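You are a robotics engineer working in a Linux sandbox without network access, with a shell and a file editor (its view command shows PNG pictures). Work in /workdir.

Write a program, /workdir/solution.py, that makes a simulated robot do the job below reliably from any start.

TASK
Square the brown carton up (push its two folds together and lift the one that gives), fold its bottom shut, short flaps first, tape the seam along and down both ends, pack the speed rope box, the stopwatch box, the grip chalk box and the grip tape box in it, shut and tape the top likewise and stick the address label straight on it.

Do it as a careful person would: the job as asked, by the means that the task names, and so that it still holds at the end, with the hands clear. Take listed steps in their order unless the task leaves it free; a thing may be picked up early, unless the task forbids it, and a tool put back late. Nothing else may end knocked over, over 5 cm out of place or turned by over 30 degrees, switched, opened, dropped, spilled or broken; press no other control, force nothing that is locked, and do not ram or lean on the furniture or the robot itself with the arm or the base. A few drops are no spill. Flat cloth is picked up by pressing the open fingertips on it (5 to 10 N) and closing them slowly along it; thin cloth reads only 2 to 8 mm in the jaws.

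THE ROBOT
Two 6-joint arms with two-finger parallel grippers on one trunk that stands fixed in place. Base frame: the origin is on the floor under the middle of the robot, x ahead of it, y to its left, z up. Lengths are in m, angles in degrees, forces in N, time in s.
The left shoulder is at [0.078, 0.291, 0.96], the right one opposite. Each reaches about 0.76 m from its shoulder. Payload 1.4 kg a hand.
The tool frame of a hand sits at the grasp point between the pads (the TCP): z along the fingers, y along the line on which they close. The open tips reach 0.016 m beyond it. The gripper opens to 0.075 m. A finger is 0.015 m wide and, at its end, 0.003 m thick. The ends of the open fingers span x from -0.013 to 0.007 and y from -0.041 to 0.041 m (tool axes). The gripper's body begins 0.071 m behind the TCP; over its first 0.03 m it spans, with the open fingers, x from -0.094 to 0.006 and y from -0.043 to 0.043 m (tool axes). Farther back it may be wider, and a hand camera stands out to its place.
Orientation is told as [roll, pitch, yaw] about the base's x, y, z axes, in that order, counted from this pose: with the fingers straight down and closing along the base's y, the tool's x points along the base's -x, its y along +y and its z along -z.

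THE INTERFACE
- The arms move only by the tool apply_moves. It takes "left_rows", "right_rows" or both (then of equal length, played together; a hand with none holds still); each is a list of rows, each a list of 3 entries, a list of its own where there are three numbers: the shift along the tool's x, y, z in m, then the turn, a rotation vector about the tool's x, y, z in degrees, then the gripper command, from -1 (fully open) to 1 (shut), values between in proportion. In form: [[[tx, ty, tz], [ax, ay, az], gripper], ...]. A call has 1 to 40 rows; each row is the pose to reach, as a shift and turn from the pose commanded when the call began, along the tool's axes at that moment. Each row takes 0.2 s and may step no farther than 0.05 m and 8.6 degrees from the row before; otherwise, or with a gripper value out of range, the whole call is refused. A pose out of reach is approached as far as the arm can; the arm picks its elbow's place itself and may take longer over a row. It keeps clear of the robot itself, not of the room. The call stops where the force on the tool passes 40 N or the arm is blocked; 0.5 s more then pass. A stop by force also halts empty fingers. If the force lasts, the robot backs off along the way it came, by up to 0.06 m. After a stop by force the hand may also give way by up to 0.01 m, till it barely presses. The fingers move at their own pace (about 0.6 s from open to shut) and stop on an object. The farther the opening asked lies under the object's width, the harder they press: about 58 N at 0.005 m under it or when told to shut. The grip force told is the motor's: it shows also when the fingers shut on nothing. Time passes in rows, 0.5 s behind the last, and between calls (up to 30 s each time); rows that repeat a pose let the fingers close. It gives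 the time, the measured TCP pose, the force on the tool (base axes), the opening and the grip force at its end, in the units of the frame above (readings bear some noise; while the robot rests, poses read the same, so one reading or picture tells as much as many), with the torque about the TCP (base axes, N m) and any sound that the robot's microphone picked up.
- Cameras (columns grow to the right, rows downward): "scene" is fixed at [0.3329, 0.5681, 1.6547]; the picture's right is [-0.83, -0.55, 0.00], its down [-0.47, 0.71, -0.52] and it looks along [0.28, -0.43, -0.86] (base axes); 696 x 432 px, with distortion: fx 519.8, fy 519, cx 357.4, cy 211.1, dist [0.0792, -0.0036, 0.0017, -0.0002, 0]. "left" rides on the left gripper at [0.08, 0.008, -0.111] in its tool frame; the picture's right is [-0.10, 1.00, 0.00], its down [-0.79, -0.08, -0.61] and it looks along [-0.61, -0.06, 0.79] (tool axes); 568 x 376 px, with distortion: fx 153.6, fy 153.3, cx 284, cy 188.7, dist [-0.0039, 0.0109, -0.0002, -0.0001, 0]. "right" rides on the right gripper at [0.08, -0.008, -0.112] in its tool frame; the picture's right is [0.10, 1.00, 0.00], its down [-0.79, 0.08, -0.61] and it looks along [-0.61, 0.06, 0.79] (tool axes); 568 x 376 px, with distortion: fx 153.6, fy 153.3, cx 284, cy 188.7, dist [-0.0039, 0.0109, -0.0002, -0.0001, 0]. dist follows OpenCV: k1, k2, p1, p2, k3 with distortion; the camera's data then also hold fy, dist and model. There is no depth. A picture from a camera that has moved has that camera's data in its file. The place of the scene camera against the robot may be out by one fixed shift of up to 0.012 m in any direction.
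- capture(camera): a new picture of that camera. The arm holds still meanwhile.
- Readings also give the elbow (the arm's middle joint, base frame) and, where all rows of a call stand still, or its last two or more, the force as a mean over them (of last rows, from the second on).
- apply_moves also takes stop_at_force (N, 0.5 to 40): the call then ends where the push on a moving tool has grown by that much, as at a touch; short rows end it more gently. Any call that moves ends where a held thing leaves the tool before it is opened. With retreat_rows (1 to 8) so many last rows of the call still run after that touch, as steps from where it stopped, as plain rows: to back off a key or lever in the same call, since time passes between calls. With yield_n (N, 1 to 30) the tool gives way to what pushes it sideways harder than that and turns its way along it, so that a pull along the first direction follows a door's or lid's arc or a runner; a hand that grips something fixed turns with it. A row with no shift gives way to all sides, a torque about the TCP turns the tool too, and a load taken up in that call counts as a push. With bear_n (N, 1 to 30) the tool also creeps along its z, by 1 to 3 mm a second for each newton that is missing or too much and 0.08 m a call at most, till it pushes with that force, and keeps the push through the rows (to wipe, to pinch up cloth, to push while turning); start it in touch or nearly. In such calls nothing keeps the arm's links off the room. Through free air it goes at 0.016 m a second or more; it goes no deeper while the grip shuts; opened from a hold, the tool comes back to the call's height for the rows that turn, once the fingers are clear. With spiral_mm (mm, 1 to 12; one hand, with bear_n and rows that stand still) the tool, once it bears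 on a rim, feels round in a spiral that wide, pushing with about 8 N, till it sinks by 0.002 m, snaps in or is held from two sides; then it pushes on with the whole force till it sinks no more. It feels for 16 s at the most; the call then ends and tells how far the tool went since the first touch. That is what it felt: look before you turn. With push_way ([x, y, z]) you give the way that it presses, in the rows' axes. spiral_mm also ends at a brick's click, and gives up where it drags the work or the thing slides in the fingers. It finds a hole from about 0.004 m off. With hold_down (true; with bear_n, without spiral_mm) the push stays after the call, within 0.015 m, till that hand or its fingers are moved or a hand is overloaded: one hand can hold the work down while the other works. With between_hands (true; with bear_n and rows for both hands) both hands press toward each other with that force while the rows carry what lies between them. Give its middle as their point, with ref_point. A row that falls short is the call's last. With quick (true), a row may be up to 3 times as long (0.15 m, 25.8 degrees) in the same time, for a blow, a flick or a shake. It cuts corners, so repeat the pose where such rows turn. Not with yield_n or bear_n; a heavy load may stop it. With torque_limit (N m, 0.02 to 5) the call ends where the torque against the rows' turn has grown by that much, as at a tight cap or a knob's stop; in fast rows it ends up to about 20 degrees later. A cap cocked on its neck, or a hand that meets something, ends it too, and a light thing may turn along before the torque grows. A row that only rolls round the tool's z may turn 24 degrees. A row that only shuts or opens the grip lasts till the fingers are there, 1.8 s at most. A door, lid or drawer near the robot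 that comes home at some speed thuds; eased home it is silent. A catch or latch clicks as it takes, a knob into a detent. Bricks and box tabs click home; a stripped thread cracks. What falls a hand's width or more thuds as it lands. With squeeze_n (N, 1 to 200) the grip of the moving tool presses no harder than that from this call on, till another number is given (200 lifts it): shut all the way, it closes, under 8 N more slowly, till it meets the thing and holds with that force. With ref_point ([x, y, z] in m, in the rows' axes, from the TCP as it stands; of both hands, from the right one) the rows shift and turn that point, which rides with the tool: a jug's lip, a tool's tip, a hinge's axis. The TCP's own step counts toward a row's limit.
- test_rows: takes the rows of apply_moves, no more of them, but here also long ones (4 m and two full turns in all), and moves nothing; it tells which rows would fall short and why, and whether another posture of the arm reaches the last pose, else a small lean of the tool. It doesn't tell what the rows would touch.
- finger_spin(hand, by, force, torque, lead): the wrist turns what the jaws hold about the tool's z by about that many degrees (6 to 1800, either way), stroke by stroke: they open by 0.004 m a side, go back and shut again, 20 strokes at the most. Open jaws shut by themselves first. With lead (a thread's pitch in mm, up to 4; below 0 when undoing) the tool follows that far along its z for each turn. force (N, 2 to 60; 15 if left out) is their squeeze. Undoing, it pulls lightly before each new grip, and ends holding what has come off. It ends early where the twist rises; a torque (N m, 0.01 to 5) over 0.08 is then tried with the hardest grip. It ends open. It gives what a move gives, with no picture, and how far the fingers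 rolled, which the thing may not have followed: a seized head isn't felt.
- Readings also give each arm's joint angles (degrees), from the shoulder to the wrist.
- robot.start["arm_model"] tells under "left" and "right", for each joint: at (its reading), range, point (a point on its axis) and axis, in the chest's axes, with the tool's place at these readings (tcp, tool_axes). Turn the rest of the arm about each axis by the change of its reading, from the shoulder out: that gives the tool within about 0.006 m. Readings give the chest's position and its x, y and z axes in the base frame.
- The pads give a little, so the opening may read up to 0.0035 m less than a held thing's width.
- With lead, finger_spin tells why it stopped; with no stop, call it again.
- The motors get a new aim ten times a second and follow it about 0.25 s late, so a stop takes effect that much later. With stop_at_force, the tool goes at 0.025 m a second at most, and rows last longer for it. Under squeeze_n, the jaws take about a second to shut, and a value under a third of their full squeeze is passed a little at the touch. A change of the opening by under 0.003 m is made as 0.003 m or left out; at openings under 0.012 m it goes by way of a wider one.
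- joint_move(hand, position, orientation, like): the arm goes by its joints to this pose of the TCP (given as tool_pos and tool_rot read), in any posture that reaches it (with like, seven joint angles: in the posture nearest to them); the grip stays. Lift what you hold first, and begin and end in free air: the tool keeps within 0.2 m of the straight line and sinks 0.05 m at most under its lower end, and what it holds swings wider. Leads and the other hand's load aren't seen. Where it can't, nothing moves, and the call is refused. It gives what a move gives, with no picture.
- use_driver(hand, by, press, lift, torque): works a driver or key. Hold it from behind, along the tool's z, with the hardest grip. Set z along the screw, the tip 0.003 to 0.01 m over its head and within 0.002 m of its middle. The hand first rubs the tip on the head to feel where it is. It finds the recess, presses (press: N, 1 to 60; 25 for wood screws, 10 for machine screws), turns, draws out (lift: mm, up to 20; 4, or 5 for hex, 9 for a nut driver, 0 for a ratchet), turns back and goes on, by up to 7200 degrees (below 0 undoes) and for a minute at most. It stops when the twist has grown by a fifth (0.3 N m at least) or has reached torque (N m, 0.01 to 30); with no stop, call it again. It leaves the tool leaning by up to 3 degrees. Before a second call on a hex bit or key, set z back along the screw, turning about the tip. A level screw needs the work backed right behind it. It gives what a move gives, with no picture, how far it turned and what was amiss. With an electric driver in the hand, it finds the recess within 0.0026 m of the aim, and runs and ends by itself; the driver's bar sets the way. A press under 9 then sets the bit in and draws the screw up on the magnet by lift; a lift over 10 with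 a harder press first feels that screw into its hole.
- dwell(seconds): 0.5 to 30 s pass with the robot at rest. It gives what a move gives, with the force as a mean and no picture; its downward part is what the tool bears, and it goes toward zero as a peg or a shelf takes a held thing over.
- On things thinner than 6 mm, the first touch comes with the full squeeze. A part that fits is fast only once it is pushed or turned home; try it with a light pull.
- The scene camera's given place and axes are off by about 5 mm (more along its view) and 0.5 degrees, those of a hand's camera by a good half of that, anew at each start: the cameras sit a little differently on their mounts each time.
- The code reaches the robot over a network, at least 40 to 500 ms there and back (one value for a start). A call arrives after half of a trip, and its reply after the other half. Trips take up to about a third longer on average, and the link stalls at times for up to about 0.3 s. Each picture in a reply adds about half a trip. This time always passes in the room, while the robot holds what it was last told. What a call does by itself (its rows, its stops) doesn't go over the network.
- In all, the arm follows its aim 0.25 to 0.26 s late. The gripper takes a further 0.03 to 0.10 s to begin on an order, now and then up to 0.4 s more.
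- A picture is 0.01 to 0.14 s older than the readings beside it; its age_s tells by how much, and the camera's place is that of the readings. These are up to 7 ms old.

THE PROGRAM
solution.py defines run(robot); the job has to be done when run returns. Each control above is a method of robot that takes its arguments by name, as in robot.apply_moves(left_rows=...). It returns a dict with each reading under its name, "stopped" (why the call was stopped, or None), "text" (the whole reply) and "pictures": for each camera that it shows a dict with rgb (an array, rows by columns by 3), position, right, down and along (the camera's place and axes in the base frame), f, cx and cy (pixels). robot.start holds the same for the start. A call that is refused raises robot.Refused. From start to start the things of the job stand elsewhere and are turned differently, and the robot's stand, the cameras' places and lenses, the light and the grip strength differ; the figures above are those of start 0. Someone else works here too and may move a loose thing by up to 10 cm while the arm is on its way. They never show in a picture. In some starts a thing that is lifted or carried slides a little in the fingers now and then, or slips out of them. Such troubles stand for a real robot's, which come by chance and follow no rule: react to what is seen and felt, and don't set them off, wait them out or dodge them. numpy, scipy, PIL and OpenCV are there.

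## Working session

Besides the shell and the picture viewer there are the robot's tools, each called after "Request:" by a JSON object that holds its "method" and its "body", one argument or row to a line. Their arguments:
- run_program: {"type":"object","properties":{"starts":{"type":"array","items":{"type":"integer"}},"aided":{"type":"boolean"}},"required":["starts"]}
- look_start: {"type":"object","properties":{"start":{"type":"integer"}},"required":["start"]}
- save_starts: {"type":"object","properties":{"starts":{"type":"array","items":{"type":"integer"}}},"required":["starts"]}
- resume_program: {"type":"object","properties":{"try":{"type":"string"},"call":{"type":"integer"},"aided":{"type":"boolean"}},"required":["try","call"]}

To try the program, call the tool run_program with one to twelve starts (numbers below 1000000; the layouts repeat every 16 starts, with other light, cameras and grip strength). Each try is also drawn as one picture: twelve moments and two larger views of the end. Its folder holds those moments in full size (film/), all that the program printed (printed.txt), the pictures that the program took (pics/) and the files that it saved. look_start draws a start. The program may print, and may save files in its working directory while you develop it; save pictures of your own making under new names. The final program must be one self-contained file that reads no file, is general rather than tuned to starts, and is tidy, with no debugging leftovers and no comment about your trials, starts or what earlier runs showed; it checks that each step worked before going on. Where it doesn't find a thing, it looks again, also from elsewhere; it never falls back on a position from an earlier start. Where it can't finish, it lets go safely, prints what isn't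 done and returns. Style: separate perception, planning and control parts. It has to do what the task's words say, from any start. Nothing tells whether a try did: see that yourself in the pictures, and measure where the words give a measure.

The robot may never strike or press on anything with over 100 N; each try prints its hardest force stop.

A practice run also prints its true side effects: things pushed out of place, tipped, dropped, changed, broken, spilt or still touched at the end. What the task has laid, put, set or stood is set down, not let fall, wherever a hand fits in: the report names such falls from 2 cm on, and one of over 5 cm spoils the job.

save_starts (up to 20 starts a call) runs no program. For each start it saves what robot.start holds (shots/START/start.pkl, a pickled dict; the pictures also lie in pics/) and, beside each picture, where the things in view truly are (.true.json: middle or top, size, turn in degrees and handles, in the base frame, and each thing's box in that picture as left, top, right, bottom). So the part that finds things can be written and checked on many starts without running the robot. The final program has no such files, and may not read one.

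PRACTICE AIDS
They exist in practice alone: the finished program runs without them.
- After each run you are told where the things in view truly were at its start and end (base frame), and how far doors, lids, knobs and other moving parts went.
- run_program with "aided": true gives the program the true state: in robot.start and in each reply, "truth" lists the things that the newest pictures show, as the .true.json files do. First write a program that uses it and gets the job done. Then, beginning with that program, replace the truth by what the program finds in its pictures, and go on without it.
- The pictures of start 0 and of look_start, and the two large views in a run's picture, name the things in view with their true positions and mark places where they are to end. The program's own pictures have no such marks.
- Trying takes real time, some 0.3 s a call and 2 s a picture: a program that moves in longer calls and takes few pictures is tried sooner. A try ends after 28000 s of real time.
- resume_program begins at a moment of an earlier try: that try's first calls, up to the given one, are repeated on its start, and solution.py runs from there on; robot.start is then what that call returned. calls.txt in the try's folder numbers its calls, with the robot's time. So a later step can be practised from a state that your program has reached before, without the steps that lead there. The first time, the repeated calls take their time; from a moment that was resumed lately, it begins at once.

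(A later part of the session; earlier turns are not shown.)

Request:
{"method": "run_program", "body": {
  "starts": [35,37,38,40,41,42,44,45,46],
  "aided": true
}}

```text
start 35: the program ran to its end; ended at 2377 s after 848 calls; force stops 0; side effects: pp gun is still touched; picture: runs/111_start35/film.png
truly, at the start (base frame, m): speed rope box middle [0.516, 0.324, 0.738], turned 65.0 degrees; brown carton inside top [0.441, -0.016, 0.8], turned -102.0 degrees; stopwatch box middle [0.387, 0.178, 0.735], turned 100.0 degrees; grip chalk box middle [0.701, -0.032, 0.738], turned -16.0 degrees; grip tape box middle [0.638, 0.22, 0.737], turned 117.0 degrees; address label middle [0.746, -0.263, 0.795], turned -77.0 degrees; brown carton back bottom flap middle [0.367, -0.153, 0.733], turned to 0.0 degrees (shut 90.0, open 0.0); brown carton right bottom flap middle [0.366, -0.179, 0.726], turned to -0.0 degrees (shut 90.0, open 0.0); brown carton front bottom flap middle [0.397, -0.007, 0.724], turned to 0.0 degrees (shut 90.0, open 0.0); brown carton back wall middle [0.451, -0.171, 0.733], turned to 178.0 degrees (shut 90.0, open 0.0); brown carton left bottom flap middle [0.406, 0.017, 0.73], turned to 0.0 degrees (shut 90.0, open 0.0); brown carton right wall middle [0.446, -0.196, 0.726], turned to 2.0 degrees (shut 90.0, open 0.0); brown carton left wall middle [0.487, 0.0, 0.73], turned to 2.0 degrees (shut 90.0, open 0.0); brown carton back top flap middle [0.536, -0.189, 0.733], turned to 0.0 degrees (shut 90.0, open 0.0); brown carton right top flap middle [0.527, -0.213, 0.726], turned to -0.0 degrees (shut 90.0, open 0.0); brown carton front top flap middle [0.566, -0.042, 0.724], turned to 0.0 degrees (shut 90.0, open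 0.0)
truly, at the end (base frame, m): brown carton middle [0.541, -0.074, 0.772], turned 162.0 degrees; speed rope box middle [0.562, 0.05, 0.747], turned -17.0 degrees; address label middle [0.746, -0.263, 0.795], turned -77.0 degrees; red tape gun middle [0.449, -0.429, 0.888], turned 59.0 degrees; brown carton back top flap middle [0.58, 0.053, 0.853], turned to 31.8 degrees (shut 90.0, open 0.0); brown carton back wall middle [0.586, 0.072, 0.772], turned to 90.6 degrees (shut 90.0, open 0.0); brown carton right top flap middle [0.503, 0.018, 0.819], turned to 85.6 degrees (shut 90.0, open 0.0); game ball middle [0.405, -0.715, 0.733], turned 90.0 degrees; brown carton right wall middle [0.467, 0.03, 0.772], turned to 89.4 degrees (shut 90.0, open 0.0); rod grip middle [0.495, -0.742, 0.73], turned -32.0 degrees; brown carton left top flap middle [0.625, -0.021, 0.82], turned to 84.0 degrees (shut 90.0, open 0.0); brown carton front top flap middle [0.54, -0.079, 0.858], turned to -7.0 degrees (shut 90.0, open 0.0); bearing clip middle [0.405, -0.779, 0.729], turned -90.0 degrees; brown carton left wall middle [0.661, -0.032, 0.772], turned to 89.4 degrees (shut 90.0, open 0.0); striker rod middle [0.59, -0.792, 0.763], turned 90.0 degrees; bearing clip middle [0.405, -0.841, 0.729], turned -90.0 degrees
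truly, parts that move: brown carton back bottom flap turns from 90 (shut) to 0 (open) degrees: 0 at the start, -16.4 to 90.3 on the way, 90 at the end; brown carton right bottom flap turns from 90 (shut) to 0 (open) degrees: -0 at the start, -0 to 134.2 on the way, 89.7 at the end; brown carton front bottom flap turns from 90 (shut) to 0 (open) degrees: 0 at the start, -10.4 to 90.3 on the way, 90 at the end; brown carton back wall turns from 90 (shut) to 0 (open) degrees: 178 at the start, 45 to 178 on the way, 90.6 at the end; brown carton left bottom flap turns from 90 (shut) to 0 (open) degrees: 0 at the start, 0 to 134.8 on the way, 89.7 at the end; brown carton right wall turns from 90 (shut) to 0 (open) degrees: 2 at the start, 2 to 135 on the way, 89.4 at the end; brown carton left wall turns from 90 (shut) to 0 (open) degrees: 2 at the start, 2 to 135 on the way, 89.4 at the end; brown carton back top flap turns from 90 (shut) to 0 (open) degrees: 0 at the start, -120.2 to 90.3 on the way, 31.8 at the end
While trying to tape the seam: the tape did not stick
While trying to move the carton: stopped in row 10 (right hand): the arm was blocked; the commanded pose is now the measured one
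While trying to tape the seam: the right hand cannot reach [0.661, -0.039, 1.054]
While trying to move the carton: stopped in row 11 (right hand): the arm was blocked (hand on something outside); the commanded pose is now the measured one
While trying to move the carton: stopped in row 12 (right hand): the arm was blocked; the commanded pose is now the measured one
While trying to tape the seam: the right hand cannot reach [0.665, -0.021, 1.054]
STOPPED could not tape the seam

start 37: the program ran to its end; ended at 2041 s after 822 calls; force stops 0; side effects: none; picture: runs/111_start37/film.png
truly, at the start (base frame, m): brown carton middle [0.406, -0.024, 0.724], turned -109.0 degrees; speed rope box middle [0.364, 0.33, 0.738], turned 129.0 degrees; brown carton inside top [0.367, -0.01, 0.8], turned -109.0 degrees; stopwatch box middle [0.37, 0.187, 0.735], turned 110.0 degrees; grip chalk box middle [0.507, 0.194, 0.738], turned -17.0 degrees; grip tape box middle [0.543, 0.324, 0.737], turned 36.0 degrees; address label middle [0.619, -0.237, 0.795], turned -106.0 degrees; brown carton back bottom flap middle [0.275, -0.137, 0.733], turned to 0.0 degrees (shut 90.0, open 0.0); brown carton front bottom flap middle [0.325, 0.005, 0.724], turned to 0.0 degrees (shut 90.0, open 0.0); brown carton back wall middle [0.357, -0.165, 0.733], turned to 178.0 degrees (shut 90.0, open 0.0); brown carton left bottom flap middle [0.337, 0.027, 0.73], turned to 0.0 degrees (shut 90.0, open 0.0); brown carton left wall middle [0.415, 0.0, 0.73], turned to 2.0 degrees (shut 90.0, open 0.0); brown carton back top flap middle [0.438, -0.194, 0.733], turned to 0.0 degrees (shut 90.0, open 0.0); brown carton front top flap middle [0.488, -0.052, 0.724],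 turned to 0.0 degrees (shut 90.0, open 0.0); brown carton left top flap middle [0.493, -0.027, 0.73], turned to 0.0 degrees (shut 90.0, open 0.0); label feeder middle [0.658, -0.248, 0.757], turned -106.0 degrees
truly, at the end (base frame, m): brown carton middle [0.47, -0.024, 0.773], turned 105.0 degrees; speed rope box middle [0.588, 0.024, 0.746], turned 106.0 degrees; address label middle [0.619, -0.237, 0.795], turned -106.0 degrees; brown carton front top flap middle [0.495, -0.017, 0.85], turned to 39.2 degrees (shut 90.0, open 0.0); brown carton left top flap middle [0.562, -0.065, 0.818], turned to 86.3 degrees (shut 90.0, open 0.0); brown carton back top flap middle [0.599, 0.012, 0.85], turned to 35.1 degrees (shut 90.0, open 0.0); brown carton right top flap middle [0.529, 0.059, 0.819], turned to 85.9 degrees (shut 90.0, open 0.0); brown carton left wall middle [0.571, -0.101, 0.771], turned to 89.5 degrees (shut 90.0, open 0.0); brown carton back wall middle [0.619, 0.018, 0.77], turned to 90.5 degrees (shut 90.0, open 0.0); brown carton right wall middle [0.518, 0.095, 0.772], turned to 89.5 degrees (shut 90.0, open 0.0); label feeder middle [0.658, -0.248, 0.757], turned -106.0 degrees; carton leaflet middle [0.761, 0.11, 0.853], turned -94.0 degrees; red tape gun middle [0.47, -0.434, 0.749], turned 61.0 degrees
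truly, parts that move: brown carton back bottom flap turns from 90 (shut) to 0 (open) degrees: 0 at the start, -16.1 to 90.3 on the way, 90 at the end; brown carton front bottom flap turns from 90 (shut) to 0 (open) degrees: 0 at the start, -10 to 90.3 on the way, 90 at the end; brown carton back wall turns from 90 (shut) to 0 (open) degrees: 178 at the start, 45 to 178 on the way, 90.5 at the end; brown carton left bottom flap turns from 90 (shut) to 0 (open) degrees: 0 at the start, 0 to 136.1 on the way, 89.7 at the end; brown carton left wall turns from 90 (shut) to 0 (open) degrees: 2 at the start, 2 to 135 on the way, 89.5 at the end; brown carton back top flap turns from 90 (shut) to 0 (open) degrees: 0 at the start, -120.6 to 90.3 on the way, 35.1 at the end; brown carton front top flap turns from 90 (shut) to 0 (open) degrees: 0 at the start, -120.6 to 90.3 on the way, 39.2 at the end; brown carton left top flap turns from 90 (shut) to 0 (open) degrees: 0 at the start, 0 to 124.8 on the way, 86.3 at the end
While trying to move the stopwatch box: the stopwatch box has been moved
While trying to tape the seam: stopped in row 6 (right hand): the held thing left the tool; the commanded pose is now the measured one
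While trying to move the carton: the left hand cannot reach [0.586, 0.012, 0.781]
While trying to move the carton: the left hand cannot reach [0.675, 0.033, 0.831]
While trying to move the carton: the left hand cannot reach [0.674, 0.032, 0.831]
While trying to move the carton: the left hand cannot reach [0.675, 0.032, 0.831]
While trying to move the carton: the left hand cannot reach [0.675, 0.032, 0.831]
While trying to tape the seam: could not move the carton
While trying to move the carton: the left hand cannot reach [0.675, 0.032, 0.831]
While trying to move the carton: the left hand cannot reach [0.675, 0.031, 0.831]
While trying to move the carton: the left hand cannot reach [0.675, 0.032, 0.831]
While trying to move the carton: the left hand cannot reach [0.674, 0.032, 0.831]
While trying to move the carton: the left hand cannot reach [0.675, 0.033, 0.831]
While trying to tape the seam: could not move the carton
STOPPED could not tape the seam

start 38: the program ran to its end; ended at 1849 s after 711 calls; force stops 0; side effects: none; picture: runs/111_start38/film.png
truly, at the start (base frame, m): brown carton middle [0.398, 0.011, 0.724], turned -75.0 degrees; speed rope box middle [0.458, 0.352, 0.738], turned 28.0 degrees; brown carton inside top [0.357, 0.001, 0.8], turned -75.0 degrees; stopwatch box middle [0.324, 0.199, 0.734], turned -13.0 degrees; grip chalk box middle [0.277, 0.293, 0.738], turned 153.0 degrees; grip tape box middle [0.486, 0.231, 0.737], turned 42.0 degrees; address label middle [0.658, -0.239, 0.795], turned -85.0 degrees; brown carton left bottom flap middle [0.312, 0.015, 0.73], turned to 0.0 degrees (shut 90.0, open 0.0); brown carton front bottom flap middle [0.314, -0.01, 0.724], turned to 0.0 degrees (shut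 90.0, open 0.0); brown carton back bottom flap middle [0.352, -0.155, 0.733], turned to 0.0 degrees (shut 90.0, open 0.0); brown carton left wall middle [0.392, 0.036, 0.73], turned to 2.0 degrees (shut 90.0, open 0.0); brown carton back wall middle [0.436, -0.134, 0.733], turned to 178.0 degrees (shut 90.0, open 0.0); brown carton left top flap middle [0.471, 0.057, 0.73], turned to 0.0 degrees (shut 90.0, open 0.0); brown carton front top flap middle [0.481, 0.033, 0.724], turned to 0.0 degrees (shut 90.0, open 0.0); brown carton back top flap middle [0.519, -0.112, 0.733], turned to 0.0 degrees (shut 90.0, open 0.0); red tape gun middle [0.401, -0.421, 0.749], turned 11.0 degrees
truly, at the end (base frame, m): brown carton middle [0.461, -0.119, 0.772], turned -179.0 degrees; address label middle [0.459, -0.076, 0.822], turned -91.0 degrees; red tape gun middle [0.404, -0.424, 0.749], turned 12.0 degrees; brown carton front top flap middle [0.46, -0.081, 0.82], turned to 90.2 degrees (shut 90.0, open 0.0); brown carton left top flap middle [0.522, -0.041, 0.816], turned to 89.9 degrees (shut 90.0, open 0.0); brown carton right wall middle [0.356, -0.045, 0.772], turned to 89.6 degrees (shut 90.0, open 0.0); label feeder middle [0.699, -0.236, 0.757], turned -85.0 degrees; game ball middle [0.305, -0.715, 0.733], turned 90.0 degrees; brown carton back wall middle [0.456, 0.035, 0.772], turned to 90.4 degrees (shut 90.0, open 0.0); brown carton back top flap middle [0.457, -0.003, 0.82], turned to 90.2 degrees (shut 90.0, open 0.0)
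truly, parts that move: brown carton left bottom flap turns from 90 (shut) to 0 (open) degrees: 0 at the start, 0 to 132.9 on the way, 89.7 at the end; brown carton front bottom flap turns from 90 (shut) to 0 (open) degrees: 0 at the start, -9.8 to 90.3 on the way, 90 at the end; brown carton back bottom flap turns from 90 (shut) to 0 (open) degrees: 0 at the start, -11.9 to 90.3 on the way, 90 at the end; brown carton left wall turns from 90 (shut) to 0 (open) degrees: 2 at the start, 2 to 135 on the way, 89.6 at the end; brown carton back wall turns from 90 (shut) to 0 (open) degrees: 178 at the start, 45 to 178 on the way, 90.4 at the end; brown carton left top flap turns from 90 (shut) to 0 (open) degrees: 0 at the start, 0 to 120.7 on the way, 89.9 at the end; brown carton front top flap turns from 90 (shut) to 0 (open) degrees: 0 at the start, -121.4 to 90.3 on the way, 90.2 at the end; brown carton back top flap turns from 90 (shut) to 0 (open) degrees: 0 at the start, -122.4 to 90.3 on the way, 90.2 at the end
DONE

start 40: the program ran to its end; ended at 2042 s after 845 calls; force stops 0; side effects: none; picture: runs/111_start40/film.png
truly, at the start (base frame, m): brown carton middle [0.39, 0.089, 0.724], turned -19.0 degrees; speed rope box middle [0.443, 0.363, 0.738], turned 121.0 degrees; brown carton inside top [0.377, 0.049, 0.8], turned -19.0 degrees; stopwatch box middle [0.288, 0.41, 0.734], turned 177.0 degrees; grip chalk box middle [0.266, 0.265, 0.738], turned -44.0 degrees; grip tape box middle [0.566, 0.263, 0.737], turned -171.0 degrees; address label middle [0.589, -0.187, 0.795], turned -101.0 degrees; brown carton left bottom flap middle [0.34, 0.019, 0.73], turned to 0.0 degrees (shut 90.0, open 0.0); brown carton front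 bottom flap middle [0.363, 0.007, 0.724], turned to 0.0 degrees (shut 90.0, open 0.0); brown carton left top flap middle [0.393, 0.175, 0.73], turned to 0.0 degrees (shut 90.0, open 0.0); brown carton left wall middle [0.367, 0.097, 0.73], turned to 2.0 degrees (shut 90.0, open 0.0); brown carton front top flap middle [0.418, 0.171, 0.724], turned to 0.0 degrees (shut 90.0, open 0.0); brown carton back bottom flap middle [0.504, -0.041, 0.733], turned to 0.0 degrees (shut 90.0, open 0.0); brown carton back wall middle [0.532, 0.041, 0.733], turned to 178.0 degrees (shut 90.0, open 0.0); brown carton back top flap middle [0.56, 0.122, 0.733], turned to 0.0 degrees (shut 90.0, open 0.0); label feeder middle [0.629, -0.195, 0.757], turned -101.0 degrees
truly, at the end (base frame, m): brown carton middle [0.467, -0.019, 0.772], turned 178.0 degrees; address label middle [0.469, 0.023, 0.822], turned -93.0 degrees; red tape gun middle [0.522, -0.396, 0.749], turned 15.0 degrees; brown carton back top flap middle [0.47, 0.097, 0.82], turned to 90.2 degrees (shut 90.0, open 0.0); brown carton back wall middle [0.471, 0.135, 0.772], turned to 90.3 degrees (shut 90.0, open 0.0); brown carton right top flap middle [0.405, 0.06, 0.816], turned to 89.9 degrees (shut 90.0, open 0.0); brown carton left top flap middle [0.533, 0.056, 0.816], turned to 89.9 degrees (shut 90.0, open 0.0); game ball middle [0.305, -0.665, 0.733], turned 90.0 degrees; brown carton right wall middle [0.367, 0.061, 0.772], turned to 89.7 degrees (shut 90.0, open 0.0); label feeder middle [0.629, -0.195, 0.757], turned -101.0 degrees; rod grip middle [0.395, -0.692, 0.73], turned -32.0 degrees; brown carton front top flap middle [0.468, 0.019, 0.82], turned to 90.3 degrees (shut 90.0, open 0.0); carton leaflet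 middle [0.755, 0.201, 0.853], turned -85.0 degrees; brown carton left wall middle [0.571, 0.055, 0.772], turned to 89.7 degrees (shut 90.0, open 0.0); striker rod middle [0.49, -0.742, 0.763], turned 90.0 degrees
truly, parts that move: brown carton left bottom flap turns from 90 (shut) to 0 (open) degrees: 0 at the start, 0 to 130.4 on the way, 89.7 at the end; brown carton front bottom flap turns from 90 (shut) to 0 (open) degrees: 0 at the start, -8.1 to 90.3 on the way, 90 at the end; brown carton left top flap turns from 90 (shut) to 0 (open) degrees: 0 at the start, 0 to 125 on the way, 89.9 at the end; brown carton left wall turns from 90 (shut) to 0 (open) degrees: 2 at the start, 2 to 135 on the way, 89.7 at the end; brown carton front top flap turns from 90 (shut) to 0 (open) degrees: 0 at the start, -123.9 to 90.3 on the way, 90.3 at the end; brown carton back bottom flap turns from 90 (shut) to 0 (open) degrees: 0 at the start, -13.1 to 90.3 on the way, 90 at the end; brown carton back wall turns from 90 (shut) to 0 (open) degrees: 178 at the start, 45 to 178 on the way, 90.3 at the end; brown carton back top flap turns from 90 (shut) to 0 (open) degrees: 0 at the start, -126.8 to 90.3 on the way, 90.2 at the end
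While trying to move the speed rope box: the fingers did not get hold of the speed rope box
DONE

start 41: the program ran to its end; ended at 2123 s after 775 calls; force stops 1, the hardest at 40 N; side effects: none; picture: runs/111_start41/film.png
truly, at the start (base frame, m): brown carton middle [0.385, 0.005, 0.724], turned -90.0 degrees; speed rope box middle [0.447, 0.346, 0.738], turned 101.0 degrees; brown carton inside top [0.343, 0.005, 0.8], turned -90.0 degrees; stopwatch box middle [0.315, 0.2, 0.734], turned 3.0 degrees; grip chalk box middle [0.476, 0.181, 0.738], turned 15.0 degrees; grip tape box middle [0.598, 0.126, 0.737], turned -85.0 degrees; address label middle [0.586, -0.26, 0.795], turned -90.0 degrees; brown carton back wall middle [0.385, -0.145, 0.733], turned to 178.0 degrees (shut 90.0, open 0.0); brown carton back bottom flap middle [0.299, -0.145, 0.733], turned to 0.0 degrees (shut 90.0, open 0.0); brown carton back top flap middle [0.471, -0.145, 0.733], turned to 0.0 degrees (shut 90.0, open 0.0); brown carton front bottom flap middle [0.299, 0.005, 0.724], turned to 0.0 degrees (shut 90.0, open 0.0); brown carton left wall middle [0.385, 0.03, 0.73], turned to 2.0 degrees (shut 90.0, open 0.0); brown carton left bottom flap middle [0.303, 0.03, 0.73], turned to 0.0 degrees (shut 90.0, open 0.0); brown carton front top flap middle [0.471, 0.005, 0.724], turned to 0.0 degrees (shut 90.0, open 0.0); brown carton left top flap middle [0.467, 0.03, 0.73], turned to 0.0 degrees (shut 90.0, open 0.0); label feeder middle [0.626, -0.26, 0.757], turned -90.0 degrees
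truly, at the end (base frame, m): brown carton middle [0.47, -0.134, 0.772], turned 180.0 degrees; address label middle [0.467, -0.093, 0.822], turned -92.0 degrees; red tape gun middle [0.414, -0.432, 0.749], turned 10.0 degrees; brown carton front top flap middle [0.47, -0.095, 0.82], turned to 90.2 degrees (shut 90.0, open 0.0); label feeder middle [0.626, -0.26, 0.757], turned -90.0 degrees; brown carton right top flap middle [0.406, -0.057, 0.816], turned to 89.9 degrees (shut 90.0, open 0.0); brown carton left top flap middle [0.534, -0.057, 0.816], turned to 89.9 degrees (shut 90.0, open 0.0); brown carton right wall middle [0.368, -0.057, 0.772], turned to 89.7 degrees (shut 90.0, open 0.0); brown carton back top flap middle [0.47, -0.018, 0.82], turned to 90.2 degrees (shut 90.0, open 0.0); game ball middle [0.305, -0.715, 0.733], turned 90.0 degrees; rod grip middle [0.395, -0.742, 0.73], turned -32.0 degrees; brown carton back wall middle [0.47, 0.02, 0.772], turned to 90.3 degrees (shut 90.0, open 0.0)
truly, parts that move: brown carton back wall turns from 90 (shut) to 0 (open) degrees: 178 at the start, 45 to 178 on the way, 90.3 at the end; brown carton back bottom flap turns from 90 (shut) to 0 (open) degrees: 0 at the start, -17.9 to 90.3 on the way, 90 at the end; brown carton back top flap turns from 90 (shut) to 0 (open) degrees: 0 at the start, -121.6 to 90.3 on the way, 90.2 at the end; brown carton front bottom flap turns from 90 (shut) to 0 (open) degrees: 0 at the start, -10.7 to 90.3 on the way, 90 at the end; brown carton left wall turns from 90 (shut) to 0 (open) degrees: 2 at the start, 2 to 135 on the way, 89.7 at the end; brown carton left bottom flap turns from 90 (shut) to 0 (open) degrees: 0 at the start, 0 to 133.1 on the way, 89.7 at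 the end; brown carton front top flap turns from 90 (shut) to 0 (open) degrees: 0 at the start, -123.2 to 90.3 on the way, 90.2 at the end; brown carton left top flap turns from 90 (shut) to 0 (open) degrees: 0 at the start, 0 to 126.5 on the way, 89.9 at the end
While trying to square the carton up: stopped in row 7 (right hand): the force on the tool passed its limit at 40 N (the readings are from after the stop); the commanded pose is now the measured one
DONE

start 42: the program ran to its end; ended at 1620 s after 671 calls; force stops 0; side effects: pp tape broken; picture: runs/111_start42/film.png
truly, at the start (base frame, m): brown carton middle [0.423, -0.068, 0.724], turned -94.0 degrees; speed rope box middle [0.388, 0.155, 0.738], turned 1.0 degrees; brown carton inside top [0.381, -0.065, 0.8], turned -94.0 degrees; stopwatch box middle [0.612, 0.281, 0.734], turned -6.0 degrees; grip chalk box middle [0.568, 0.14, 0.738], turned 2.0 degrees; grip tape box middle [0.684, -0.065, 0.737], turned 67.0 degrees; address label middle [0.737, -0.311, 0.795], turned -117.0 degrees; brown carton right bottom flap middle [0.33, -0.238, 0.726], turned to -0.0 degrees (shut 90.0, open 0.0); brown carton back bottom flap middle [0.328, -0.212, 0.733], turned to 0.0 degrees (shut 90.0, open 0.0); brown carton back wall middle [0.414, -0.218, 0.733], turned to 178.0 degrees (shut 90.0, open 0.0); game ball middle [0.405, -0.765, 0.733], turned 90.0 degrees; red tape gun middle [0.571, -0.505, 0.749], turned 4.0 degrees; brown carton back top flap middle [0.5, -0.223, 0.733], turned to 0.0 degrees (shut 90.0, open 0.0)
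truly, at the end (base frame, m): brown carton middle [0.404, -0.295, 0.772], turned 179.0 degrees; stopwatch box middle [0.612, 0.281, 0.734], turned -6.0 degrees; grip chalk box middle [0.438, -0.241, 0.747], turned -90.0 degrees; grip tape box middle [0.39, 0.025, 0.739], turned -8.0 degrees; address label middle [0.737, -0.311, 0.795], turned -117.0 degrees; brown carton back top flap middle [0.408, -0.106, 0.835], turned to -66.3 degrees (shut 90.0, open 0.0); brown carton back wall middle [0.407, -0.141, 0.772], turned to 90.2 degrees (shut 90.0, open 0.0); brown carton right top flap middle [0.303, -0.216, 0.854], turned to -0.4 degrees (shut 90.0, open 0.0); brown carton left top flap middle [0.507, -0.22, 0.854], turned to 0.0 degrees (shut 90.0, open 0.0); brown carton right wall middle [0.304, -0.216, 0.772], turned to 89.8 degrees (shut 90.0, open 0.0); brown carton right bottom flap middle [0.342, -0.217, 0.727], turned to 89.8 degrees (shut 90.0, open 0.0); brown carton left wall middle [0.507, -0.22, 0.772], turned to 89.8 degrees (shut 90.0, open 0.0); brown carton left bottom flap middle [0.469, -0.22, 0.727], turned to 89.8 degrees (shut 90.0, open 0.0); brown carton front top flap middle [0.403, -0.331, 0.833], turned to -69.9 degrees (shut 90.0, open 0.0); brown carton front bottom flap middle [0.405, -0.257, 0.724], turned to 90.1 degrees (shut 90.0, open 0.0)
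truly, parts that move: brown carton right bottom flap turns from 90 (shut) to 0 (open) degrees: -0 at the start, -0 to 135 on the way, 89.8 at the end; brown carton back bottom flap turns from 90 (shut) to 0 (open) degrees: 0 at the start, -11.7 to 90.3 on the way, 90.1 at the end; brown carton back wall turns from 90 (shut) to 0 (open) degrees: 178 at the start, 45 to 178 on the way, 90.2 at the end; brown carton back top flap turns from 90 (shut) to 0 (open) degrees: 0 at the start, -123.4 to 1.2 on the way, -66.3 at the end; brown carton front bottom flap turns from 90 (shut) to 0 (open) degrees: 0 at the start, -10.7 to 90.3 on the way, 90.1 at the end; brown carton left bottom flap turns from 90 (shut) to 0 (open) degrees: 0 at the start, 0 to 130.3 on the way, 89.8 at the end; brown carton left wall turns from 90 (shut) to 0 (open) degrees: 2 at the start, 2 to 135 on the way, 89.8 at the end; brown carton front top flap turns from 90 (shut) to 0 (open) degrees: 0 at the start, -127.7 to 1 on the way, -69.9 at the end
While trying to pack the grip tape box: the fingers did not get hold of the grip tape box
While trying to pack the grip tape box: the fingers did not get hold of the grip tape box
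While trying to pack the grip tape box: the fingers did not get hold of the grip tape box
While trying to pack the grip tape box: the fingers did not get hold of the grip tape box
While trying to pack the grip tape box: the fingers did not get hold of the grip tape box
While trying to pack the grip tape box: the fingers did not get hold of the grip tape box
While trying to pack the grip tape box: the fingers did not get hold of the grip tape box
While trying to pack the grip tape box: the fingers did not get hold of the grip tape box
STOPPED could not pack the grip tape box

start 44: the program ran to its end; ended at 2333 s after 889 calls; force stops 0; side effects: none; picture: runs/111_start44/film.png
truly, at the start (base frame, m): brown carton middle [0.404, -0.101, 0.724], turned -85.0 degrees; speed rope box middle [0.399, 0.189, 0.738], turned -15.0 degrees; brown carton inside top [0.362, -0.105, 0.8], turned -85.0 degrees; stopwatch box middle [0.326, 0.07, 0.734], turned 14.0 degrees; grip chalk box middle [0.511, 0.079, 0.738], turned 163.0 degrees; grip tape box middle [0.606, -0.246, 0.738], turned -134.0 degrees; address label middle [0.67, -0.438, 0.795], turned -81.0 degrees; brown carton back bottom flap middle [0.33, -0.258, 0.733], turned to 0.0 degrees (shut 90.0, open 0.0); brown carton back wall middle [0.416, -0.251, 0.733], turned to 178.0 degrees (shut 90.0, open 0.0); brown carton left bottom flap middle [0.32, -0.083, 0.73], turned to 0.0 degrees (shut 90.0, open 0.0); brown carton front bottom flap middle [0.318, -0.108, 0.724], turned to 0.0 degrees (shut 90.0, open 0.0); brown carton left wall middle [0.402, -0.076, 0.73], turned to 2.0 degrees (shut 90.0, open 0.0); brown carton back top flap middle [0.502, -0.244, 0.733], turned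 to 0.0 degrees (shut 90.0, open 0.0); brown carton front top flap middle [0.49, -0.095, 0.724], turned to 0.0 degrees (shut 90.0, open 0.0); brown carton left top flap middle [0.484, -0.07, 0.73], turned to 0.0 degrees (shut 90.0, open 0.0); red tape gun middle [0.461, -0.564, 0.749], turned 24.0 degrees
truly, at the end (base frame, m): brown carton middle [0.474, -0.167, 0.772], turned -177.0 degrees; address label middle [0.473, -0.123, 0.822], turned -89.0 degrees; brown carton front top flap middle [0.472, -0.129, 0.82], turned to 90.2 degrees (shut 90.0, open 0.0); red tape gun middle [0.455, -0.571, 0.749], turned 24.0 degrees; brown carton left top flap middle [0.532, -0.087, 0.816], turned to 89.9 degrees (shut 90.0, open 0.0); brown carton right wall middle [0.366, -0.096, 0.772], turned to 88.9 degrees (shut 90.0, open 0.0); brown carton back top flap middle [0.465, -0.052, 0.82], turned to 90.2 degrees (shut 90.0, open 0.0); label feeder middle [0.71, -0.432, 0.757], turned -81.0 degrees; brown carton left wall middle [0.57, -0.084, 0.772], turned to 88.9 degrees (shut 90.0, open 0.0)
truly, parts that move: brown carton back bottom flap turns from 90 (shut) to 0 (open) degrees: 0 at the start, -12.6 to 90.3 on the way, 90 at the end; brown carton back wall turns from 90 (shut) to 0 (open) degrees: 178 at the start, 45 to 178 on the way, 91.1 at the end; brown carton left bottom flap turns from 90 (shut) to 0 (open) degrees: 0 at the start, 0 to 129.5 on the way, 89.7 at the end; brown carton front bottom flap turns from 90 (shut) to 0 (open) degrees: 0 at the start, -11 to 90.3 on the way, 90 at the end; brown carton left wall turns from 90 (shut) to 0 (open) degrees: 2 at the start, 2 to 135 on the way, 88.9 at the end; brown carton back top flap turns from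 90 (shut) to 0 (open) degrees: 0 at the start, -127.8 to 90.3 on the way, 90.2 at the end; brown carton front top flap turns from 90 (shut) to 0 (open) degrees: 0 at the start, -126.6 to 90.3 on the way, 90.2 at the end; brown carton left top flap turns from 90 (shut) to 0 (open) degrees: 0 at the start, 0 to 122 on the way, 89.9 at the end
While trying to tape the seam: stopped in row 40 (right hand): the held thing left the tool; the commanded pose is now the measured one
While trying to pack the grip tape box: stopped in row 6 (right hand): the held thing left the tool; the commanded pose is now the measured one
DONE

start 45: the program ran to its end; ended at 2075 s after 859 calls; force stops 0; side effects: none; picture: runs/111_start45/film.png
truly, at the start (base frame, m): brown carton middle [0.402, 0.04, 0.724], turned -74.0 degrees; speed rope box middle [0.36, 0.389, 0.738], turned -102.0 degrees; brown carton inside top [0.361, 0.029, 0.8], turned -74.0 degrees; stopwatch box middle [0.279, 0.241, 0.734], turned -53.0 degrees; grip chalk box middle [0.454, 0.314, 0.738], turned -107.0 degrees; grip tape box middle [0.518, 0.232, 0.737], turned 2.0 degrees; address label middle [0.62, -0.182, 0.795], turned -97.0 degrees; red tape gun middle [0.467, -0.393, 0.749], turned 18.0 degrees; brown carton left bottom flap middle [0.315, 0.042, 0.73], turned to 0.0 degrees (shut 90.0, open 0.0); brown carton left wall middle [0.395, 0.064, 0.73], turned to 2.0 degrees (shut 90.0, open 0.0); brown carton front bottom flap middle [0.319, 0.016, 0.724], turned to 0.0 degrees (shut 90.0, open 0.0); brown carton left top flap middle [0.474, 0.087, 0.73], turned to 0.0 degrees (shut 90.0, open 0.0); game ball middle [0.305, -0.665, 0.733], turned 90.0 degrees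; brown carton back bottom flap middle [0.359, -0.128, 0.733], turned to 0.0 degrees (shut 90.0, open 0.0); brown carton front top flap middle [0.485, 0.064, 0.724], turned to 0.0 degrees (shut 90.0, open 0.0); rod grip middle [0.395, -0.692, 0.73], turned -32.0 degrees
truly, at the end (base frame, m): brown carton middle [0.449, -0.086, 0.772], turned 151.0 degrees; address label middle [0.62, -0.182, 0.795], turned -97.0 degrees; brown carton back top flap middle [0.502, 0.017, 0.82], turned to 90.2 degrees (shut 90.0, open 0.0); brown carton back wall middle [0.52, 0.05, 0.772], turned to 91.2 degrees (shut 90.0, open 0.0); brown carton front top flap middle [0.467, -0.052, 0.82], turned to 90.2 degrees (shut 90.0, open 0.0); brown carton right top flap middle [0.429, 0.013, 0.816], turned to 89.9 degrees (shut 90.0, open 0.0); brown carton back bottom flap middle [0.502, 0.017, 0.724], turned to 90.0 degrees (shut 90.0, open 0.0); brown carton right wall middle [0.395, 0.031, 0.772], turned to 88.8 degrees (shut 90.0, open 0.0); brown carton front bottom flap middle [0.467, -0.053, 0.724], turned to 90.0 degrees (shut 90.0, open 0.0); brown carton left top flap middle [0.54, -0.049, 0.816], turned to 89.9 degrees (shut 90.0, open 0.0); brown carton left wall middle [0.574, -0.067, 0.772], turned to 88.8 degrees (shut 90.0, open 0.0); carton leaflet middle [0.745, 0.208, 0.853], turned -87.0 degrees; label feeder middle [0.66, -0.187, 0.757], turned -97.0 degrees; red tape gun middle [0.469, -0.398, 0.749], turned 18.0 degrees
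truly, parts that move: brown carton left bottom flap turns from 90 (shut) to 0 (open) degrees: 0 at the start, 0 to 133.2 on the way, 89.7 at the end; brown carton left wall turns from 90 (shut) to 0 (open) degrees: 2 at the start, 2 to 135 on the way, 88.8 at the end; brown carton front bottom flap turns from 90 (shut) to 0 (open) degrees: 0 at the start, -11.7 to 90.3 on the way, 90 at the end; brown carton left top flap turns from 90 (shut) to 0 (open) degrees: 0 at the start, 0 to 126.4 on the way, 89.9 at the end; brown carton back bottom flap turns from 90 (shut) to 0 (open) degrees: 0 at the start, -16 to 90.3 on the way, 90 at the end; brown carton front top flap turns from 90 (shut) to 0 (open) degrees: 0 at the start, -125.6 to 90.3 on the way, 90.2 at the end; brown carton back wall turns from 90 (shut) to 0 (open) degrees: 178 at the start, 45 to 178 on the way, 91.2 at the end; brown carton back top flap turns from 90 (shut) to 0 (open) degrees: 0 at the start, -126.9 to 90.3 on the way, 90.2 at the end
While trying to move the carton: stopped in row 11 (right hand): the arm was blocked (hand on something outside); the commanded pose is now the measured one
While trying to move the carton: stopped in row 11 (right hand): the arm was blocked (hand on something outside); the commanded pose is now the measured one
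While trying to move the carton: stopped in row 11 (right hand): the arm was blocked (hand on something outside); the commanded pose is now the measured one
While trying to move the carton: stopped in row 11 (right hand): the arm was blocked (hand on something outside); the commanded pose is now the measured one
While trying to move the carton: stopped in row 11 (right hand): the arm was blocked (hand on something outside); the commanded pose is now the measured one
STOPPED could not move the carton

start 46: the program ran to its end; ended at 2152 s after 814 calls; force stops 0; side effects: none; picture: runs/111_start46/film.png
truly, at the start (base frame, m): brown carton middle [0.548, -0.155, 0.724], turned -120.0 degrees; speed rope box middle [0.452, 0.237, 0.738], turned 102.0 degrees; brown carton inside top [0.511, -0.134, 0.8], turned -120.0 degrees; stopwatch box middle [0.707, 0.259, 0.734], turned 60.0 degrees; grip chalk box middle [0.615, 0.141, 0.738], turned 45.0 degrees; grip tape box middle [0.742, 0.139, 0.737], turned -109.0 degrees; address label middle [0.802, -0.301, 0.795], turned -109.0 degrees; brown carton right bottom flap middle [0.389, -0.266, 0.726], turned to -0.0 degrees (shut 90.0, open 0.0); brown carton back bottom flap middle [0.398, -0.242, 0.733], turned to 0.0 degrees (shut 90.0, open 0.0); brown carton back wall middle [0.473, -0.285, 0.733], turned to 178.0 degrees (shut 90.0, open 0.0); red tape gun middle [0.544, -0.493, 0.749], turned 10.0 degrees; brown carton back top flap middle [0.548, -0.328, 0.733], turned to 0.0 degrees (shut 90.0, open 0.0); game ball middle [0.455, -0.765, 0.733], turned 90.0 degrees
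truly, at the end (base frame, m): brown carton middle [0.511, -0.108, 0.772], turned -177.0 degrees; address label middle [0.507, -0.066, 0.822], turned -88.0 degrees; red tape gun middle [0.547, -0.495, 0.749], turned 10.0 degrees; brown carton front top flap middle [0.509, -0.07, 0.82], turned to 90.1 degrees (shut 90.0, open 0.0); brown carton right top flap middle [0.443, -0.034, 0.816], turned to 89.8 degrees (shut 90.0, open 0.0); brown carton right wall middle [0.405, -0.036, 0.772], turned to 89.4 degrees (shut 90.0, open 0.0); brown carton back wall middle [0.502, 0.046, 0.772], turned to 90.6 degrees (shut 90.0, open 0.0); brown carton left top flap middle [0.57, -0.028, 0.816], turned to 89.8 degrees (shut 90.0, open 0.0)
truly, parts that move: brown carton right bottom flap turns from 90 (shut) to 0 (open) degrees: -0 at the start, -0 to 137.6 on the way, 89.7 at the end; brown carton back bottom flap turns from 90 (shut) to 0 (open) degrees: 0 at the start, -14.1 to 90.3 on the way, 90 at the end; brown carton back wall turns from 90 (shut) to 0 (open) degrees: 178 at the start, 45 to 178 on the way, 90.6 at the end; brown carton back top flap turns from 90 (shut) to 0 (open) degrees: 0 at the start, -127.5 to 90.3 on the way, 90.1 at the end; brown carton front bottom flap turns from 90 (shut) to 0 (open) degrees: 0 at the start, -9 to 90.3 on the way, 90 at the end; brown carton left bottom flap turns from 90 (shut) to 0 (open) degrees: 0 at the start, 0 to 131.2 on the way, 89.7 at the end; brown carton left wall turns from 90 (shut) to 0 (open) degrees: 2 at the start, 2 to 135 on the way, 89.4 at the end; brown carton front top flap turns from 90 (shut) to 0 (open) degrees: 0 at the start, -127.9 to 90.3 on the way, 90.1 at the end
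While trying to move the carton: stopped in row 11 (right hand): the arm was blocked (hand on something outside); the commanded pose is now the measured one
DONE
```

```bash
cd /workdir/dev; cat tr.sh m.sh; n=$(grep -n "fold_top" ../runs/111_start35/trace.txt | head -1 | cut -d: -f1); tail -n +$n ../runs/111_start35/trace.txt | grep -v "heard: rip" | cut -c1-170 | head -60
```

```text
#!/bin/bash
# tr.sh run [first last]: compact trace
d=$(ls -d /workdir/runs/${1}*/ | tail -1)
grep -v "PRINT While" $d/trace.txt | sed -E 's/ zz1.0//g; s/([^0-9])0\.([0-9]{3})/\1.\2/g; s/-0\b/0/g; s/ [0-9.]+s *$//; s/ t0//; s/(grip |speed | box)//g; s/\[.stopped.*//; s/; the commanded.*//; s/ +/ /g; s/apply_moves None //' | awk -v a=${2:-0} -v b=${3:-99999} '{s=$0; sub(/^[ ~!]*/,"",s); n=s+0; if(n>0)m=n} m>=a && m<=b' | cut -c1-150
#!/bin/bash
# m.sh first last [run]: moves between these calls
d=$(ls -d /workdir/runs/${3:-}*/ | tail -1)
awk -v a=$1 -v b=$2 '$1>=a && $1<=b' $d/moves.txt | sed -E 's/ [0-9]+s ([a-z_]{1,7})[a-z_]*:/ \1:/; s/\[ +/[/g; s/ +/ /g; s/ w0\.0//g; s/ (bw|rw)=[-0-9]+//g; s/ [a-z]{3}=-?[01]\b//g; s/lag//g; s/, /,/g; s/([^0-9])0\.([0-9]{1,3})/\1.\2/g' | cut -c1-170
596 1668s fold_top
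 596 1668s tow (0.502,-0.065,0.772) y-36 zz1.0 sh90 up[-0 -64 -2 -60] 2
    ~610 carton 2v (0.492,-0.067,0.772) y-37 zz1.0 sh91 up[-1 -64 2 -61] sup0.54 ERR -2,-1,-0 y-0.1 t0 sh0 up[-1 -1 1 2] 0.7s 
 610 1717s press_top_short_flaps
    ~628 carton 2v (0.491,-0.068,0.772) y-38 zz1.0 sh90 up[66 -62 70 -59] sup0.55 ERR -0,-1,-0 y-0.1 t0 sh-0 up[-1 1 -1 4] 1.9s 
 628 1761s crease_spread_flap
  628 1761s turn_long_flap 1 60
    ~648 carton 2v (0.474,-0.074,0.772) y-42 zz1.0 sh90 up[87 33 76 -61] sup0.44 ERR -1,-2,-0 y0.3 t0 sh-0 up[3 -0 -10 2] 2.0s 
 648 1831s crease_last_flap
    ~678 carton 2v (0.493,-0.045,0.772) y-41 zz1.0 sh89 up[87 29 75 20] sup0.42 ERR 2,3,-0 y1.0 t0 sh-2 up[4 0 -10 13] 1.5s 
678 1896s tape_seam
 678 1896s lay_gun_ready
 679 1904s hold_flaps_shut
  679 1904s bring_flaps_together
    ~692 carton 3v (0.527,-0.020,0.772) y-20 zz1.0 sh91 up[90 91 90 91] sup0.35 ERR 0,-0,-0 y-0.6 t0 sh1 up[7 61 -13 83] 0.8s 
 692 1945s take_gun
    ~695 tape gun 1v (0.460,-0.418,0.749) y59 sup0.75 ERR 1,-3,0 y-0.2 t0 0.4s 
 701 1972s run_gun_along
    ~705 cargo tape gun moved [ 1.  0. -1.] [0. 1. 0.] sup0.51 ERR(tool) [4. 2. 3.] tilt 91 mine 90
  708 FAILED in run_gun_along: the tape did not stick
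   PRINT While trying to tape the seam: the tape did not stick
 708 1996s recover
    ~717 carton 3v (0.530,-0.016,0.772) y-21 zz1.0 sh91 up[88 30 83 6] sup0.51 ERR -1,2,-0 y0.4 t0 sh0 up[5 0 -2 -0] 6.4s 
 717 2014s put_gun (0.460,-0.418,0.749) y59
    ~725 tape gun 1v (0.459,-0.419,0.749) y60 sup0.79 ERR 2,-2,0 y0.7 t0 0.4s 
 725 2044s slide_by_the_sides (0.532,-0.065,0.772) y-31 zz1.0 sh91 up[88 30 83 6]
   !! 730 apply_moves stopped in row 10 (right hand): the arm was blocked; the commanded pose is now the measured one ['stopped in row 10 (right hand): the arm was blocke
  732 FAILED in slide_by_the_sides: stopped in row 10 (right hand): the arm was blocked; the commanded pose is now the measured one
   PRINT While trying to move the carton: stopped in row 10 (right hand): the arm was blocked; the commanded pose is now the measured one
 732 2070s recover
    ~740 carton 2v (0.538,-0.067,0.772) y-27 zz1.0 sh90 up[85 29 74 5] sup0.56 ERR -2,-0,-0 y0.3 t0 sh-0 up[2 -0 -11 -1] 3.1s 
 740 2087s lay_gun_ready
 741 2094s hold_flaps_shut
  741 2094s bring_flaps_together
    ~753 carton 3v NOT FOUND 0.6s true (0.559,-0.025,0.772) y-8 zz1.0 sh91 up[83 29 95 7]
    ~758 carton 3v (0.561,-0.027,0.772) y-10 zz1.0 sh92 up[90 90 90 91] sup0.36 ERR 2,-2,-0 y-1.2 t0 sh1 up[7 61 -5 83] 0.9s 
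 758 2139s take_gun
    ~761 tape gun 1v (0.458,-0.420,0.749) y59 sup0.76 ERR 1,-3,0 y0.4 t0 0.4s 
 768 2168s run_gun_along
  768 FAILED in run_gun_along: the right hand cannot reach [0.661, -0.039, 1.054]
   PRINT While trying to tape the seam: the right hand cannot reach [0.661, -0.039, 1.054]
 768 2168s recover
    ~778 carton 3v (0.568,0.001,0.772) y-27 zz1.0 sh91 up[87 31 86 5] sup0.50 ERR -2,1,-0 y0.3 t0 sh1 up[3 -2 0 nan] 5.8s 
 778 2188s put_gun (0.458,-0.420,0.749) y59
    ~786 tape gun 1v (0.460,-0.418,0.749) y60 sup0.80 ERR 2,-2,0 y0.5 t0 0.3s 
 786 2211s slide_by_the_sides (0.532,-0.065,0.772) y-31 zz1.0 sh91 up[87 31 86 5]
   !! 790 apply_moves stopped in row 11 (right hand): the arm was blocked (hand on something outside); the commanded pose is now the measured one ['stopped in row 11 (rig
  792 FAILED in slide_by_the_sides: stopped in row 11 (right hand): the arm was blocked (hand on something outside); the commanded pose is now the measured one
   PRINT While trying to move the carton: stopped in row 11 (right hand): the arm was blocked (hand on something outside); the commanded pose is now the measured one
 792 2234s recover
    ~798 carton 2v (0.569,0.001,0.772) y-27 zz1.0 sh91 up[87 30 84 -0] sup0.63 ERR -1,1,-0 y0.3 t0 sh-0 up[3 -3 -2 -3] 4.4s 
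 798 2243s slide_by_the_sides (0.532,-0.065,0.772) y-31 zz1.0 sh91 up[87 31 86 5]
   !! 803 apply_moves stopped in row 12 (right hand): the arm was blocked; the commanded pose is now the measured one ['stopped in row 12 (right hand): the arm was blocke
  805 FAILED in slide_by_the_sides: stopped in row 12 (right hand): the arm was blocked; the commanded pose is now the measured one
   PRINT While trying to move the carton: stopped in row 12 (right hand): the arm was blocked; the commanded pose is now the measured one
 805 2265s recover
    ~813 carton 2v (0.540,-0.058,0.772) y-31 zz1.0 sh90 up[87 33 84 6] sup0.52 ERR -4,1,-0 y1.6 t0 sh-1 up[3 0 -1 -1] 2.5s 
 813 2282s lay_gun_ready
 814 2288s hold_flaps_shut
  814 2288s bring_flaps_together
```

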